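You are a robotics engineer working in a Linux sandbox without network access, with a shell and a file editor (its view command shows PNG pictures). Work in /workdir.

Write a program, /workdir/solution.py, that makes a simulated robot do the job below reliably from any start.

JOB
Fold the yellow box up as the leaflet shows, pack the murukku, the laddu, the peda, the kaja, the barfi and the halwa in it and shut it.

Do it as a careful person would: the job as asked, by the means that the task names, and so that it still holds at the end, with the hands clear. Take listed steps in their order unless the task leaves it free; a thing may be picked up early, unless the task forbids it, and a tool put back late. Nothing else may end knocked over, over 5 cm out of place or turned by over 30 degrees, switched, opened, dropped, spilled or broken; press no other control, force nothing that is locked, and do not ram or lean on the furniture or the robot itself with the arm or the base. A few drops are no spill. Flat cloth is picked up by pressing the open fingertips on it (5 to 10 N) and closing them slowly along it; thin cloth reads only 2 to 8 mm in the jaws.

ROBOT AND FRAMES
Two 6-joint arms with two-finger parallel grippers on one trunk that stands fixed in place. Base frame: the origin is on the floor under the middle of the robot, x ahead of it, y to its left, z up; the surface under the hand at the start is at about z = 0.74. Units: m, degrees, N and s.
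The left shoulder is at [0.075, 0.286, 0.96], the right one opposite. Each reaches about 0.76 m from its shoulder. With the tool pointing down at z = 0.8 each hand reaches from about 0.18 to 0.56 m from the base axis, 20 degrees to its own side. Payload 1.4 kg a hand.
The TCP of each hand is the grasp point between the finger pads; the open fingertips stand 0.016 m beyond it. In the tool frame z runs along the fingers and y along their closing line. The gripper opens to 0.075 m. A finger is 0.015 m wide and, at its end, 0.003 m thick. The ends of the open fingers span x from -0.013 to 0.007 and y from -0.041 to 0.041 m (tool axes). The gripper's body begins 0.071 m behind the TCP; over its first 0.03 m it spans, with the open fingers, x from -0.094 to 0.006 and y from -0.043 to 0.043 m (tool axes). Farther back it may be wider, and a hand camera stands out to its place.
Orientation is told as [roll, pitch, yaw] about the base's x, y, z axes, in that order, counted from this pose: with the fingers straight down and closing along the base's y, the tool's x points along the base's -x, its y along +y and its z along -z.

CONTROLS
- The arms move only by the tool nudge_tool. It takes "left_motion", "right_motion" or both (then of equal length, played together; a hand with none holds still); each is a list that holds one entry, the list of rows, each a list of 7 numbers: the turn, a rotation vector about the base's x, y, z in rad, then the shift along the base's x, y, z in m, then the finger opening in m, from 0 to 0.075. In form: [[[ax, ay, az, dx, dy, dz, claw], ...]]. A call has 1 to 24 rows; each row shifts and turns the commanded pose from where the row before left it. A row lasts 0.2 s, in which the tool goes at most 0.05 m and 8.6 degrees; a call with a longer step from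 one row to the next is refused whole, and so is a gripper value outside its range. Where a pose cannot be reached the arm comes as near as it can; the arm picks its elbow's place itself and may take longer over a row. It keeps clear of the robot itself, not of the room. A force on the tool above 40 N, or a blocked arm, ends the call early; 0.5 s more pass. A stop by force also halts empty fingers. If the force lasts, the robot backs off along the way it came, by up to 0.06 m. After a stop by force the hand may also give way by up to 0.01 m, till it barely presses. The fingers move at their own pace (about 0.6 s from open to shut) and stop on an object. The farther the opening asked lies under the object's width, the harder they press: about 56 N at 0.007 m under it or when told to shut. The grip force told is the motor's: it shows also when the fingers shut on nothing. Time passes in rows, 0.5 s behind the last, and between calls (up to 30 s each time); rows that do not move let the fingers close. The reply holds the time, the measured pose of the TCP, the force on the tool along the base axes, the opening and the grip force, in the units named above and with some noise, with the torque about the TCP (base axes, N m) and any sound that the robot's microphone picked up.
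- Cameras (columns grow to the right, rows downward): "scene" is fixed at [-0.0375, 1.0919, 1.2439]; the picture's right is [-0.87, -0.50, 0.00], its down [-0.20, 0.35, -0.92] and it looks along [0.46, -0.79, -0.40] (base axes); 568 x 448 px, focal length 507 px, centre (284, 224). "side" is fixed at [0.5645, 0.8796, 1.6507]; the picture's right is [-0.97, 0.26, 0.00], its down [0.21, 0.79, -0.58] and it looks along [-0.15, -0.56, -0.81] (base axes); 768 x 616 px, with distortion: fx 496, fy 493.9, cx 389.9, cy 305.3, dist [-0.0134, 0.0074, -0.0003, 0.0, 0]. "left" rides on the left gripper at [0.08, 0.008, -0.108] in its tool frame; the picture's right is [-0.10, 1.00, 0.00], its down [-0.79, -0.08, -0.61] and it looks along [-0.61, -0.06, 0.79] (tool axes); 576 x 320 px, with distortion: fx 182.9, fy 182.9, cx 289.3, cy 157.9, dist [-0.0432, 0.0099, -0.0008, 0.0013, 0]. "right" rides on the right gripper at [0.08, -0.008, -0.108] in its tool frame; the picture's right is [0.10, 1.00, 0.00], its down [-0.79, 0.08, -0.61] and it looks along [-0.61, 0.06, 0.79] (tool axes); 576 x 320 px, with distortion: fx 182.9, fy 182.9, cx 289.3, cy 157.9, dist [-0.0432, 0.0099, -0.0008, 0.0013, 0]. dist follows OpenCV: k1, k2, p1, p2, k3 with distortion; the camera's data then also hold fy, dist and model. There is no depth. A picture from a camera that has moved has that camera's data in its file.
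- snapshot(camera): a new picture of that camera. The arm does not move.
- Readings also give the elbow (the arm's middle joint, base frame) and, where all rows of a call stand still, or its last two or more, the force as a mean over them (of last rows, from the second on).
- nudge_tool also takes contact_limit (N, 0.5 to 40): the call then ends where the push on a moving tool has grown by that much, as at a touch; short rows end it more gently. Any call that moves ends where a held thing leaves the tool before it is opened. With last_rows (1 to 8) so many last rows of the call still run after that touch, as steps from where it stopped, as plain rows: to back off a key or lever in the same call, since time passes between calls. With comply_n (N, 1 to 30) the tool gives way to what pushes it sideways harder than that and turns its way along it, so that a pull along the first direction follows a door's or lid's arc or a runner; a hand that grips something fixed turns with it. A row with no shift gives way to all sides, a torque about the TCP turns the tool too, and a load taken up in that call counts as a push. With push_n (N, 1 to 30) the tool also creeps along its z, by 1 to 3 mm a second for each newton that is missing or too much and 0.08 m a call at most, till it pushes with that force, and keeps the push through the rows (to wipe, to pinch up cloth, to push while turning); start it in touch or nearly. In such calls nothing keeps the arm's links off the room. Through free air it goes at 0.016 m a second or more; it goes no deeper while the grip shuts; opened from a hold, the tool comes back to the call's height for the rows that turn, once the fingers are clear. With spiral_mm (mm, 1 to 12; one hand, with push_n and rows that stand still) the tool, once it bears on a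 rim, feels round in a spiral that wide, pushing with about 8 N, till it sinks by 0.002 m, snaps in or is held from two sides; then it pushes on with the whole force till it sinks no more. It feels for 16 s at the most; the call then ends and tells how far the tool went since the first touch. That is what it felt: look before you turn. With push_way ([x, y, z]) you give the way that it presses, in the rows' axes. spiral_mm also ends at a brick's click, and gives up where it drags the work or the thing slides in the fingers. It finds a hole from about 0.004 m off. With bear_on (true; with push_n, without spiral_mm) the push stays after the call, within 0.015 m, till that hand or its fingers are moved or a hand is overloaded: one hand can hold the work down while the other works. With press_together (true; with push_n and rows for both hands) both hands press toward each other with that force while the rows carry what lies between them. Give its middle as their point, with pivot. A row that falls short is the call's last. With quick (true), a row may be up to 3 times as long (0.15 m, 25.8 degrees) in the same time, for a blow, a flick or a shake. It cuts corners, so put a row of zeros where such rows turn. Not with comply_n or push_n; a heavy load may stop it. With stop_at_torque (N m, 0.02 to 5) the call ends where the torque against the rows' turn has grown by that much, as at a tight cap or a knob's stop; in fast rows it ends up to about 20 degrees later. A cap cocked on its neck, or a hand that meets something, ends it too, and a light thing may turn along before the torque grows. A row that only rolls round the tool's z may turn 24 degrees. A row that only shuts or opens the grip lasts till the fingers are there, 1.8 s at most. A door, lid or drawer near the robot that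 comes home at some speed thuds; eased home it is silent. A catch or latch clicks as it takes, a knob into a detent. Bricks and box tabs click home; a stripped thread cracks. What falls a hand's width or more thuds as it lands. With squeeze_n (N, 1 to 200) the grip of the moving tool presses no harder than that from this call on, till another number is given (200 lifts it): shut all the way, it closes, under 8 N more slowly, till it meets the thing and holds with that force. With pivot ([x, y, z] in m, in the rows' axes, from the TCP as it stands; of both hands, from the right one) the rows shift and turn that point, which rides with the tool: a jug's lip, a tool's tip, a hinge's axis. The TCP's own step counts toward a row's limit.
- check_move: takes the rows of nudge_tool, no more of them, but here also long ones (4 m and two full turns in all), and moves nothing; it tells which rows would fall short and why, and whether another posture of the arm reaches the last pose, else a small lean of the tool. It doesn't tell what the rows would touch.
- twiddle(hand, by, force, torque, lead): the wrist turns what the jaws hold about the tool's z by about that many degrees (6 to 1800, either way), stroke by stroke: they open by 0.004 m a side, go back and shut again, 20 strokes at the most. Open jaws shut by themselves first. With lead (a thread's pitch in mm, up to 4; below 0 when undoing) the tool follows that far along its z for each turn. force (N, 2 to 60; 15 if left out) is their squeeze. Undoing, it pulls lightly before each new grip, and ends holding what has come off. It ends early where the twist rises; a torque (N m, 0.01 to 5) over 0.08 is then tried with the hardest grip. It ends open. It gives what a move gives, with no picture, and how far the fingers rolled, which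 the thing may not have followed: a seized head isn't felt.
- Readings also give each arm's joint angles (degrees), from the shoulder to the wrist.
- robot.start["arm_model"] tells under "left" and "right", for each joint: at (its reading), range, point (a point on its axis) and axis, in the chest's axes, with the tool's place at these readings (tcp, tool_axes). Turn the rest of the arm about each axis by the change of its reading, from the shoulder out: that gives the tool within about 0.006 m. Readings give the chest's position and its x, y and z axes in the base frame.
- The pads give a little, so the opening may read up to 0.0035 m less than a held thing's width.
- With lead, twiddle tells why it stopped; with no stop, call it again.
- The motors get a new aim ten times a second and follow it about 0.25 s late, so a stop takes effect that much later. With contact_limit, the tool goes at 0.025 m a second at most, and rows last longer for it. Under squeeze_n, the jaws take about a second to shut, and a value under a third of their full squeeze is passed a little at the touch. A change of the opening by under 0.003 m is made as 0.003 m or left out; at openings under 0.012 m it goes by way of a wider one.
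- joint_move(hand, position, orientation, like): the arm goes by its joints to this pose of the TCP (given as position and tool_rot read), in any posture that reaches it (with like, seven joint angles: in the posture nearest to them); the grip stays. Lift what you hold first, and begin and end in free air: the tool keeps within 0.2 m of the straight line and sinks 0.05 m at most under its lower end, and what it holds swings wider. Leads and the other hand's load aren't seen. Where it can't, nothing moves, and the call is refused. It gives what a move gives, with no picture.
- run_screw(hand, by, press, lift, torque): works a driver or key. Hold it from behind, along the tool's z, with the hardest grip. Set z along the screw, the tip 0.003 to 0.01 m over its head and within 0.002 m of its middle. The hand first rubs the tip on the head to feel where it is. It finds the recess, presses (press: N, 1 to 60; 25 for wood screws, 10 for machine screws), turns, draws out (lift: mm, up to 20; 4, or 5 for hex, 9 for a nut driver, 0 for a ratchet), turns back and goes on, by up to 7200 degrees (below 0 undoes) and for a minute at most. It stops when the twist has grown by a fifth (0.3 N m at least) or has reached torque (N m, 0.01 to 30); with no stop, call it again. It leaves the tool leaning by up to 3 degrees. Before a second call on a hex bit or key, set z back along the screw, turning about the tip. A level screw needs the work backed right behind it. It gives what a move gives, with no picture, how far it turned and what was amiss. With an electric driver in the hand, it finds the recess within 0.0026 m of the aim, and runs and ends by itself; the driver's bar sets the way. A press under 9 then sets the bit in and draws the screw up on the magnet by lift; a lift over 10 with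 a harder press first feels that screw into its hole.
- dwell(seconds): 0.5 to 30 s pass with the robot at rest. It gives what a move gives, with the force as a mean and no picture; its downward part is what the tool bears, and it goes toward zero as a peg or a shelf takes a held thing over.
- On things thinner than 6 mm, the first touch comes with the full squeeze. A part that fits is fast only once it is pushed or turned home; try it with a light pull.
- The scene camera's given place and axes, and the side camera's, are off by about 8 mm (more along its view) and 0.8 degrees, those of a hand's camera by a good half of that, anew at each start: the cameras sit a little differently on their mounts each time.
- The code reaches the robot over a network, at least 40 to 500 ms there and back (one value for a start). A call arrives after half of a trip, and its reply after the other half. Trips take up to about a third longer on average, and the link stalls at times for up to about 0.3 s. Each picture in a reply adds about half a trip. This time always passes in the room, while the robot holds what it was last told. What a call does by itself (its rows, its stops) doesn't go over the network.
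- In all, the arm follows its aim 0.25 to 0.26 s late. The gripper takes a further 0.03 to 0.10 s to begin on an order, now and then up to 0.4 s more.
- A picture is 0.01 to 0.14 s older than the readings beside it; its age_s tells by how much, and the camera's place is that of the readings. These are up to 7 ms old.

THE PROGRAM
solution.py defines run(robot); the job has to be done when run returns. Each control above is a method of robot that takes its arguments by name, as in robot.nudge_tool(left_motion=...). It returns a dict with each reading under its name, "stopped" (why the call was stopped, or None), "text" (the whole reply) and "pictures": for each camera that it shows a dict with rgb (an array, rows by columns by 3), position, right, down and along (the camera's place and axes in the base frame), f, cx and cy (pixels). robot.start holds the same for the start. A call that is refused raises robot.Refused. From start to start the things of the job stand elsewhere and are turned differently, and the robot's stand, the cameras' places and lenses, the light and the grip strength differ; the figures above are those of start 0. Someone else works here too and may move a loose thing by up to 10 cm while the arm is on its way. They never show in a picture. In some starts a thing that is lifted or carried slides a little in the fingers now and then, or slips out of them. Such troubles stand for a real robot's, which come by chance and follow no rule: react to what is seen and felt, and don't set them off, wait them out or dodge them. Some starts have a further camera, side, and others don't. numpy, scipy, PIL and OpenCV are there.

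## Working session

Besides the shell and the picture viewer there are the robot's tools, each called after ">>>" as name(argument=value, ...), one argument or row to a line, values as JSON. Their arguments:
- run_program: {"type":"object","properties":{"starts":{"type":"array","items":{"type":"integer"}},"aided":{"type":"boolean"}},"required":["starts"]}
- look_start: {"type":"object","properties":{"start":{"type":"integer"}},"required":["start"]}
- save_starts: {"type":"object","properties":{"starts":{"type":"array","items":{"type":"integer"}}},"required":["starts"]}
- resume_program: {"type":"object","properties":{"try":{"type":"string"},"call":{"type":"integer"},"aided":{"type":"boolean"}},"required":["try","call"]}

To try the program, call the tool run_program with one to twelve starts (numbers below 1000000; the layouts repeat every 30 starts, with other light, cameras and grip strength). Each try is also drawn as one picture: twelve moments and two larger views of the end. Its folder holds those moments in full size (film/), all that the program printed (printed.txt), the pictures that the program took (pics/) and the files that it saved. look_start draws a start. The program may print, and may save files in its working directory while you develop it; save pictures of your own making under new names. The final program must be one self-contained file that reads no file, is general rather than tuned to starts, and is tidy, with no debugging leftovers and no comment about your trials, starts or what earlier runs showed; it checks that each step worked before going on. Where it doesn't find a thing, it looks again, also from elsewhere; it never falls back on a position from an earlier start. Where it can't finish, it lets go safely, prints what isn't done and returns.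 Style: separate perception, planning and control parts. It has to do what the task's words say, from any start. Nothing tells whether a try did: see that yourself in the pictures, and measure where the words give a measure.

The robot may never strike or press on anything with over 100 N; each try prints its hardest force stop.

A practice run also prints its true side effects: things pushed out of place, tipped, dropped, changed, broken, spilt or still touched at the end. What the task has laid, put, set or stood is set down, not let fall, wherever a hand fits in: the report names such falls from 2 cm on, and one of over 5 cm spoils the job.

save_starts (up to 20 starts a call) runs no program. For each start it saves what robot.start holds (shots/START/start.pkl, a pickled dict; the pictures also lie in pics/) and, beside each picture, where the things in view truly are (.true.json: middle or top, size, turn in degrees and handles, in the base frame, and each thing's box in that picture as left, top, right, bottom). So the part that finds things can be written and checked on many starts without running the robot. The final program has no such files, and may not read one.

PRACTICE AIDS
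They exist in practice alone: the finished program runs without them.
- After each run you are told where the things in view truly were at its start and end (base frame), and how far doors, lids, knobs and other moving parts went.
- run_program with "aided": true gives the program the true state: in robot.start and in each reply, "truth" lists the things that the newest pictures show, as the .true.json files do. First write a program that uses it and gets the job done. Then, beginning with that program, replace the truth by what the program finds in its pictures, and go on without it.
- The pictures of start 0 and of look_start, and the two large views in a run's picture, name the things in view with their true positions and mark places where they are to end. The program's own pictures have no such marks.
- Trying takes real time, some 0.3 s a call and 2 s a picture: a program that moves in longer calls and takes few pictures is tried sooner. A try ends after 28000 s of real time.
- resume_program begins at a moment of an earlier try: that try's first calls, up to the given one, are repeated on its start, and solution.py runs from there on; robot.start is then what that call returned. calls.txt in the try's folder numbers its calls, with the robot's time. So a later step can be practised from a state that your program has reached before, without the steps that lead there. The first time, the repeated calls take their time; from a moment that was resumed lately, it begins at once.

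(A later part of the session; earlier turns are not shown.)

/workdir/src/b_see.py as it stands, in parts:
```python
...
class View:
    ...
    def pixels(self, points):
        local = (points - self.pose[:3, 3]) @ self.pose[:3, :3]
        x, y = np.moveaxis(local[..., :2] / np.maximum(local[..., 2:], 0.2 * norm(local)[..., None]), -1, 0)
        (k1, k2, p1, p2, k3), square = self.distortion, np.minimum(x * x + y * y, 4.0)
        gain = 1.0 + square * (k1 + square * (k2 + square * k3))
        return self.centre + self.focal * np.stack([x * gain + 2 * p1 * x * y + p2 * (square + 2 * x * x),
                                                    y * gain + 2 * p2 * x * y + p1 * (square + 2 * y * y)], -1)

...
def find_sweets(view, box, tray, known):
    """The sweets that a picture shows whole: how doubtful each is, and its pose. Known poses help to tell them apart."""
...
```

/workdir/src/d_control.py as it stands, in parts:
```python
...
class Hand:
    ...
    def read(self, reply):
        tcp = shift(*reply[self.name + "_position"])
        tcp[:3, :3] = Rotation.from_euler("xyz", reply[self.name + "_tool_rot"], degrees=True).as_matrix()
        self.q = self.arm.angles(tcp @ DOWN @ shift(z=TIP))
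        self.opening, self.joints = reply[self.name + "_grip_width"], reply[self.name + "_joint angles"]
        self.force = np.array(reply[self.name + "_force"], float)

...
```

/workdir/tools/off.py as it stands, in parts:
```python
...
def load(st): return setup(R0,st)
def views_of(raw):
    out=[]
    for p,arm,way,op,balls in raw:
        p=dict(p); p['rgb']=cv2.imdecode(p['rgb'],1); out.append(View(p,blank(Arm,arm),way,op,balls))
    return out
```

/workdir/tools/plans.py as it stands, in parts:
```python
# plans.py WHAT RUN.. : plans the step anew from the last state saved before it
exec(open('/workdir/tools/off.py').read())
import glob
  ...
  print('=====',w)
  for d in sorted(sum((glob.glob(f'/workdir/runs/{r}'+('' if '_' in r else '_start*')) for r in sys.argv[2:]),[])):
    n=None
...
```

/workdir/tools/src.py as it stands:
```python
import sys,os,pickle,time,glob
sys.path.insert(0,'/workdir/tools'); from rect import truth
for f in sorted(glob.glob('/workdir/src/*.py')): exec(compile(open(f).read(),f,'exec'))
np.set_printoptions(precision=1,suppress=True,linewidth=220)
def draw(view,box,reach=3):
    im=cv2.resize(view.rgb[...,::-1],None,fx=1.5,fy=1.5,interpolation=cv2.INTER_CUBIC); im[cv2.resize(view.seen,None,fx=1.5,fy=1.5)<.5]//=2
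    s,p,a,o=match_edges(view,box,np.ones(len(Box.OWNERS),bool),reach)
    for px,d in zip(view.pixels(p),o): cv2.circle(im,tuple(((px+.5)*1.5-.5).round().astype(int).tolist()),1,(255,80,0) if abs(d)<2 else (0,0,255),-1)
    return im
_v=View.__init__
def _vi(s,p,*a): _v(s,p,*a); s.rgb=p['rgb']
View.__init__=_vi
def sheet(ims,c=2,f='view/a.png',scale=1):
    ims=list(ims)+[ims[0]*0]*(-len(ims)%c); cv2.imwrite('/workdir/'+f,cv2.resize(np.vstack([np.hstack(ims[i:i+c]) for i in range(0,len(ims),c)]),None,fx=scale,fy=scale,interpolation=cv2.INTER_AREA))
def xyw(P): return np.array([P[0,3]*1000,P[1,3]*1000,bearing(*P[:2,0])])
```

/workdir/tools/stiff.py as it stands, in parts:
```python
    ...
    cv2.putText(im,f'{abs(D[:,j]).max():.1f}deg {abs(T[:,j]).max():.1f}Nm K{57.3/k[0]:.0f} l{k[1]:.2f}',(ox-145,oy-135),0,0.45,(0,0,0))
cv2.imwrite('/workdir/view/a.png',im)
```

```bash
cd /workdir; grep -n "^def \|^class \|^[A-Z_]* = " src/b_see.py; sed -n '/^def find_tray/,$p' src/b_see.py; ls runs/076_start40 | head -80 | tr '\n' ' '
```

```text
4:TINTS = [("table", -0.09, -0.11), ("tray", 0.28, -0.02), ("tray", 0.42, 0.0), ("white", 0.0, -0.05), ("cream", 0.09, -0.29),
8:LOOKS = {"murukku": (0.31, -0.64, 2, 2), "laddu": (0.33, -0.9, 2, 2), "peda": (0.09, -0.3, 2, 3),
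10:CELL = 0.004                    # width of the cells into which the table top is divided
11:STAND_EDGE = (0.16, 0.84)       # x and z of the lower front edge of the robot's stand
12:WOBBLE = np.array([0.0007] * 3 + [0.17] * 3)    # how far a camera may be off its calibrated pose
15:def told_pose(picture):
21:def table_cells(height):
26:def twist(first, second):
32:def twists(function, values, spreads):
37:class View:
125:def outline_votes(view, box, chosen, slack):
132:def likeness(view, box, chosen):
143:def match_edges(view, box, chosen, reach):
168:def fit_box(views, box, spreads, reaches, chosen=None, calibrate=False):
215:def search_box(views, box, chosen, reach):
225:def search_angles(views, box, doubt):
232:def find_box(views, box, doubts):
257:def box_has_moved(views, box):
264:def find_blank(views, box):
271:def patches(mask, least):
278:def colour_share(views, colour, cells):
284:def find_tray(views):
294:def find_leaflet(views, box):
305:def sweet_shape(name):
313:def fit_sweet(view, name, outline):
327:def find_sweets(view, box, tray, known):
def find_tray(views):
    """The tray's pose, or None if it isn't seen whole."""
    cells = table_cells(TABLE_Z + TRAY[2] - 0.002)
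    for outline in patches(colour_share(views, "tray", cells) >= 0.5, 3)[:2]:
        centre, size, angle = cv2.minAreaRect(cells[outline[:, 1], outline[:, 0], :2].astype(np.float32))
        if np.abs(np.sort(size)[::-1] - TRAY[:2]).max() < 0.016:
            return shift(*centre, TABLE_Z) @ turn(Z, wrap(angle + 90.0 * (size[0] < size[1]), 180.0))
    return None


def find_leaflet(views, box):
    """The x and y at which the leaflet begins, to the left of the box, or None."""
    cells = table_cells(TABLE_Z)
    beside = apply(inverse(box.pose), cells)[..., 1] > 0.16
    for outline in patches(beside & (cells[..., 0] > 0.3) & (colour_share(views, "table", cells) < 0.3), 9)[:1]:
        x, y = cells[outline[:, 1], outline[:, 0], :2].T
        return x[y < y.min() + 0.2].min(), y.min()
    return None


@functools.cache
def sweet_shape(name):
    """Points on a sweet's surface, from the middle of its foot."""
    around, z = grid(np.radians(np.arange(0, 360, 15)), np.sin(np.radians(np.arange(-90, 91, 22.5))))
    x, y, (plan, profile) = np.cos(around), np.sin(around), LOOKS[name][2:]
    radius = (1.0 - np.abs(z) ** profile) ** (1 / profile) / (np.abs(x) ** plan + np.abs(y) ** plan) ** (1 / plan)
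    return np.c_[radius * x, radius * y, z + 1.0] / 2 * SWEETS[name]


def fit_sweet(view, name, outline):
    """The pose at which a sweet would best fill an outline, and by how many m the two shapes differ."""
    ways = turn(Z, np.arange(0.0, 360.0, 15.0))[:, :2, 0].T
    middle = TRAY_Z + SWEETS[name][2] / 2
    centre = (outline.min(0) + outline.max(0)) / 2
    poses = shift(*view.point(centre, middle)[:2], TRAY_Z) @ turn(Z, np.arange(-90.0, 90.0, 3.0))
    misses = (outline @ ways).max(0) - (view.pixels(apply(poses, sweet_shape(name))) @ ways).max(1)
    offsets = misses @ ways.T / 12
    misses -= offsets @ ways
    misfits = np.hypot(misses.std(1), 0.4 * misses.mean(1))
    place = view.point(centre + offsets[misfits.argmin()], middle)
    return placed(poses[misfits.argmin()], [*place[:2], TRAY_Z]), misfits.min() * norm(place - view.pose[:3, 3]) / view.focal[0]


def find_sweets(view, box, tray, known):
    """The sweets that a picture shows whole: how doubtful each is, and its pose. Known poses help to tell them apart."""
    inner = cv2.erode(view.seen, np.ones((3, 3), np.uint8))
    mask = cv2.morphologyEx(view.coloured("brown", "cream", "white", "red"), cv2.MORPH_CLOSE, np.ones((3, 3), np.uint8))
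    cover, fits = view.cover(box), []
    for outline in patches(mask, 7):
        place = view.point(outline.mean(0), TRAY_Z)
        if inner[outline[:, 1], outline[:, 0]].all() and norm(place - view.pose[:3, 3]) < 0.5 and place[1] > tray[1, 3] - 0.17:
            inside = cv2.erode(cv2.fillPoly(np.zeros_like(mask), [outline], 1), np.ones((5, 5), np.uint8))
            tint, on_card = np.median(view.tint[inside > 0], 0), cover[inside > 0].mean() > 0.6
            for name, look in LOOKS.items():
                pose, misfit = fit_sweet(view, name, outline)
                strayed = min(norm((pose - known.get(name, pose))[:3, 3]) / 0.03, 1.5)
                doubt = norm([misfit / 0.0015, strayed, *(tint - look[:2]) / (0.04 + 0.12 * np.abs(look[:2]))])
                fits.append((doubt if on_card == box.holds(pose) else np.inf, pose))
    doubts = np.minimum(np.reshape([doubt for doubt, _ in fits], (-1, len(LOOKS))), 4.0)
    return {list(LOOKS)[k]: fits[patch * len(LOOKS) + k] for patch, k in zip(*linear_sum_assignment(doubts)) if doubts[patch, k] < 4.0}


calls.txt film film.png glance0035.pkl glance0046.pkl glance0099.pkl glance0151.pkl glance0165.pkl glance0189.pkl glance0206.pkl glance0226.pkl glance0238.pkl glance0262.pkl glance0282.pkl glance0291.pkl glance0302.pkl glance0312.pkl glance0350.pkl glance0371.pkl glance0381.pkl glance0394.pkl glance0421.pkl glance0430.pkl glance0438.pkl glance0446.pkl glance0454.pkl glance0467.pkl glance0478.pkl glance0497.pkl glance0522.pkl log.txt look0042.pkl look0095.pkl look0147.pkl look0162.pkl look0185.pkl look0201.pkl look0222.pkl look0234.pkl look0258.pkl look0279.pkl look0288.pkl look0298.pkl look0308.pkl look0347.pkl look0367.pkl look0377.pkl look0389.pkl look0404.pkl look0460.pkl look0474.pkl look0492.pkl look0518.pkl look0527.pkl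 pics printed.txt solution.py state147.pkl state162.pkl state185.pkl state201.pkl state222.pkl state234.pkl state258.pkl state279.pkl state288.pkl state298.pkl state308.pkl state32.pkl state347.pkl state367.pkl state377.pkl state389.pkl state404.pkl state42.pkl state460.pkl state474.pkl state492.pkl state518.pkl state527.pkl 
```

```bash
cd /workdir; ls tools; sed -n '/def judge_sweets/,/^    def [a-z]*(/p' dev/devtools.py | head -50; cat tools/off.py
```

```text
body.py
build.sh
dry.py
ears.py
exp.sh
feas.py
lg.sh
log.sh
looks.py
mont.py
off.py
plans.py
re.sh
rect.py
rep.py
show.py
src.py
stiff.py
sum.sh
summ.py
terms.py
    def judge_sweets(s, found):
        T = s.rig.robot.now; txt = ''
        if len(found) != 1: s.dump('sweets', s.seen, s.tray, s.sweets())
        for n, (d, p) in found.items():
            txt += f" {n[:3]} {d:.1f}"
            if n in T: txt += f" e {fmt((p[:2, 3] - apply(s.gauge, T[n]['centre'])[:2]) * 1000)}" + ('' if n in ROUND else f",{wrap(bearing(*p[:2, 0]) - T[n]['yaw'], 90 if n == 'barfi' else 180):.0f}")
        s.rig.robot.say(f"#{s.rig.robot.n} SWEETS" + txt)
    def look(s):
exec(open('/workdir/tools/src.py').read()); exec(open('/workdir/dev/devtools.py').read())
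os.chdir('/tmp')
class R0: start={}; Refused=Exception
def load(st): return setup(R0,st)
def views_of(raw):
    out=[]
    for p,arm,way,op,balls in raw:
        p=dict(p); p['rgb']=cv2.imdecode(p['rgb'],1); out.append(View(p,blank(Arm,arm),way,op,balls))
    return out
```

```bash
cd /workdir; ls runs/076_start40/sweets*; ls runs/076_start40/pics | tail -40 | tr '\n' ' '; sed -n 1,124p src/b_see.py; grep -n "def holds" -A6 src/a_base.py; sed -n '/def dump/,/^    def [a-z]*(/p' dev/devtools.py
```

```text
runs/076_start40/sweets0408.pkl
runs/076_start40/sweets0411.pkl
runs/076_start40/sweets0414.pkl
runs/076_start40/sweets0464.pkl
513_left.json 513_left.png 514_right.json 514_right.png 517_left.json 517_left.png 518_right.json 518_right.png 521_left.json 521_left.png 522_right.json 522_right.png 528_left.json 528_left.png 529_right.json 529_right.png 532_left.json 532_left.png 533_right.json 533_right.png 546_left.json 546_left.png 547_right.json 547_right.png 552_left.json 552_left.png 553_right.json 553_right.png 573_left.json 573_left.png 574_right.json 574_right.png 578_left.json 578_left.png 579_right.json 579_right.png 583_left.json 583_left.png 584_right.json 584_right.png # ======================================================================== perception

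# Colours as log(red / green) and log(blue / green).
TINTS = [("table", -0.09, -0.11), ("tray", 0.28, -0.02), ("tray", 0.42, 0.0), ("white", 0.0, -0.05), ("cream", 0.09, -0.29),
         ("red", 0.78, -0.25), ("brown", 0.31, -0.62), ("brown", 0.34, -0.88), ("brown", 0.44, -0.7),
         ("card", 0.14, -0.72), ("card", 0.19, -0.92), ("card", 0.25, -1.2)]
# For each sweet: its colour, and how square it is from above and from the side (2 is round).
LOOKS = {"murukku": (0.31, -0.64, 2, 2), "laddu": (0.33, -0.9, 2, 2), "peda": (0.09, -0.3, 2, 3),
         "kaja": (0.39, -0.6, 3, 5), "barfi": (0.02, -0.1, 8, 12), "halwa": (0.82, -0.33, 8, 6)}
CELL = 0.004                    # width of the cells into which the table top is divided
STAND_EDGE = (0.16, 0.84)       # x and z of the lower front edge of the robot's stand
WOBBLE = np.array([0.0007] * 3 + [0.17] * 3)    # how far a camera may be off its calibrated pose


def told_pose(picture):
    pose = shift(*picture["position"])
    pose[:3, :3] = Rotation.from_matrix(np.array([picture["right"], picture["down"], picture["along"]], float).T).as_matrix()
    return pose


def table_cells(height):
    x, y = np.mgrid[0.2:0.85:CELL, -0.6:0.75:CELL]
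    return np.dstack([x, y, np.full(x.shape, height)])


def twist(first, second):
    """The small motion between two poses, as a shift and a turn (rad) about the base's origin."""
    motion = second @ inverse(first)
    return np.concatenate([motion[..., :3, 3], motion[..., [2, 0, 1], [1, 2, 0]]], -1)


def twists(function, values, spreads):
    """How the pose that a function gives moves when each value changes by its spread."""
    return twist(function(values), np.array([function(values + 1e-4 * step) for step in np.diag(spreads)])) / 1e-4


class View:
    """A picture of a hand's camera. Balls (x, y, z, radius) cover what the other arm hides."""

    def __init__(self, picture, arm, way, opening, balls):
        self.arm, self.way = arm, way
        self.q = arm.angles(told_pose(picture) @ inverse(arm.eye))
        self.focal, self.centre = np.array([picture["f"], picture["fy"]]), np.array([picture["cx"], picture["cy"]]) - 0.5
        self.distortion = np.array(picture["dist"], float)
        self.wobble = np.zeros(6)
        self.settle()
        red, green, blue = cv2.split(cv2.GaussianBlur(np.asarray(picture["rgb"], np.float32), (0, 0), 0.8) + 4.0)
        self.tint = np.log(np.dstack([red / green, blue / green]))
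        self.seen = self.unhidden(opening, balls)
        self.tint -= self.cast()
        self.chroma = red - blue
        self.yellow = np.where(self.tint[..., 1] < -0.48, 1.0, -1.0) * self.seen
        shade, disc = np.log(np.maximum(self.chroma, 4.0)), cv2.getStructuringElement(cv2.MORPH_ELLIPSE, (9, 9))
        card = cv2.morphologyEx(np.maximum(self.yellow, 0.0), cv2.MORPH_CLOSE, disc)
        self.grooves = cv2.morphologyEx(shade, cv2.MORPH_BLACKHAT, disc) * card
        self.slopes = (cv2.Sobel(shade, -1, 1, 0) + 1j * cv2.Sobel(shade, -1, 0, 1)) / 8.0 * cv2.erode(card, np.ones((5, 5)))

    def camera(self, errors, wobble):
        return self.arm.camera(self.q, self.way, errors) @ shift(*wobble[:3]) @ turn_by(wobble[3:])

    def settle(self):
        self.pose = self.camera(self.arm.errors, self.wobble)

    def cast(self):
        """The picture's colour cast, judged by the table top."""
        cells = table_cells(TABLE_Z)[:130:3, 40:-40:3]
        cells = cells[self.sample(self.seen, cells) > 0.0]
        casts = np.transpose([self.sample(self.tint[..., k], cells) for k in range(2)]) - TINTS[0][1:]
        casts = casts[norm(casts) < 0.22]
        return np.median(casts, 0) if len(casts) > 60 else 0.0

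    def unhidden(self, opening, balls):
        mask = np.ones(self.tint.shape[:2], np.uint8)
        finger = np.array([(0.004, 0, 0.002), (-0.01, 0, 0.002), (0.006, 0.022, -0.076), (0.006, 0, -0.076), (-0.09, 0, -0.071),
                           (-0.09, 0.02, -0.076)]) + opening / 2 * Y
        palm = np.transpose(grid((0.006, -0.05), (-0.046, 0.046), (-0.073, -0.136)))
        for part in (finger, finger * [1, -1, 1], palm):
            cv2.fillConvexPoly(mask, cv2.convexHull(self.pixels(apply(self.arm.pose(self.q, self.way), part)).astype(np.int32)), 0)
        for ball in balls[apply(inverse(self.pose), balls[:, :3])[:, 2] > 0.02]:
            rim = ball[:3] + (ball[3] + 0.008) * unit(np.transpose(grid(*[(-1, 0, 1)] * 3)))
            cv2.fillConvexPoly(mask, cv2.convexHull(self.pixels(rim).astype(np.int32)), 0)
        return cv2.erode(mask, np.ones((13, 13), np.uint8), borderValue=0).astype(np.float32)

    def pixels(self, points):
        local = (points - self.pose[:3, 3]) @ self.pose[:3, :3]
        x, y = np.moveaxis(local[..., :2] / np.maximum(local[..., 2:], 0.2 * norm(local)[..., None]), -1, 0)
        (k1, k2, p1, p2, k3), square = self.distortion, np.minimum(x * x + y * y, 4.0)
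        gain = 1.0 + square * (k1 + square * (k2 + square * k3))
        return self.centre + self.focal * np.stack([x * gain + 2 * p1 * x * y + p2 * (square + 2 * x * x),
                                                    y * gain + 2 * p2 * x * y + p1 * (square + 2 * y * y)], -1)

    def point(self, pixel, height):
        """What a pixel shows if it lies at that height."""
        flat = cv2.undistortPoints(((pixel - self.centre) / self.focal).reshape(1, 1, 2), np.eye(3), self.distortion)
        ray = self.pose[:3, :3] @ np.r_[flat.ravel(), 1.0]
        return self.pose[:3, 3] + ray * (height - self.pose[2, 3]) / min(ray[2], -1e-3)

    def sample(self, image, points, order=0):
        return map_coordinates(image, np.moveaxis(self.pixels(points)[..., ::-1], -1, 0), order=order)

    def labels(self):
        return cdist(self.tint.reshape(-1, 2), [tint[1:] for tint in TINTS]).argmin(1).reshape(self.seen.shape)

    def coloured(self, *colours):
        return np.array([tint[0] in colours for tint in TINTS], np.uint8)[self.labels] * (self.seen > 0.0)

    def cover(self, box):
        """The pixels that the box would cover."""
        mask = np.zeros_like(self.seen)
        for name in Box.PANELS:
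            cv2.fillPoly(mask, [(8 * self.pixels(box.corners(name))).astype(np.int32)], 1.0, shift=3)
        return mask

    def outlines(self, box, chosen):
        """Edge samples on the panels' near faces and in their middles, a pixel's step across them, and which face upward."""
        points, outward, normals = box.edges(chosen)
        rays = points - self.pose[:3, 3]
        across = unit(cross(rays, cross(outward, normals)))
        across *= (np.sign((across * outward).sum(-1)) * norm(rays) / self.focal[0])[..., None]
        rims = (outward[..., 2] > 0.6) & Box.RIMS[chosen]
        return points - CARD / 2 * np.sign((normals * rays).sum(-1))[..., None] * normals, points, across, rims


336:    def holds(self, pose):
337-        """Whether a sweet at this pose lies on the floor, inside the walls."""
338-        return (np.abs(inverse(self.pose) @ pose)[:2, 3] < (0.076, 0.086)).all()
339-
340-
341-# Length, width and height of the sweets, in the order of packing.
342-SWEETS = {"murukku": (0.050, 0.050, 0.017), "laddu": (0.037, 0.037, 0.034), "peda": (0.042, 0.042, 0.018),
    def dump(s, kind, views, *more):
        pickle.dump(([v.raw for v in views], s.rig.robot.now, s.truth(), s.gauge, *more), open(f'{kind}{s.rig.robot.n:04d}.pkl', 'wb'))
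    def truth(s):
```

```bash
cd /workdir; cat > /tmp/sw.py <<'E'
exec(open('/workdir/tools/off.py').read())
import pickle,sys
ims=[]
for f in sys.argv[1:]:
    raw,now,truth,gauge,tray,known=pickle.load(open('/workdir/runs/'+f+'.pkl','rb'))
    st=sorted([int(x[5:-4]) for x in os.listdir('/workdir/runs/'+f.split('/')[0]) if x.startswith('state')]); n=int(f[-4:])
    job,rig=load(f.split('/')[0]+f'/state{max(s for s in st if s<=n)}.pkl')
    row=[]
    for v,r in zip(views_of(raw),raw):
        im=cv2.imdecode(r[0]['rgb'],1)[...,::-1].copy()
        for nme,(d,p) in find_sweets(v,job.box,tray,known).items():
            x,y=v.pixels(p[:3,3]).astype(int); cv2.putText(im,f'{nme[:3]}{d:.1f}',(x,y+18),0,0.4,(255,0,0),1)
        row.append(im)
    ims.append(np.hstack(row+[np.zeros_like(row[0])]*(2-len(row))))
cv2.imwrite('/workdir/view/a.png',np.vstack(ims))
E
python3 /tmp/sw.py 076_start40/sweets0408 076_start40/sweets0411 076_start40/sweets0414 076_start40/sweets0464
```

```text
(no output)
```

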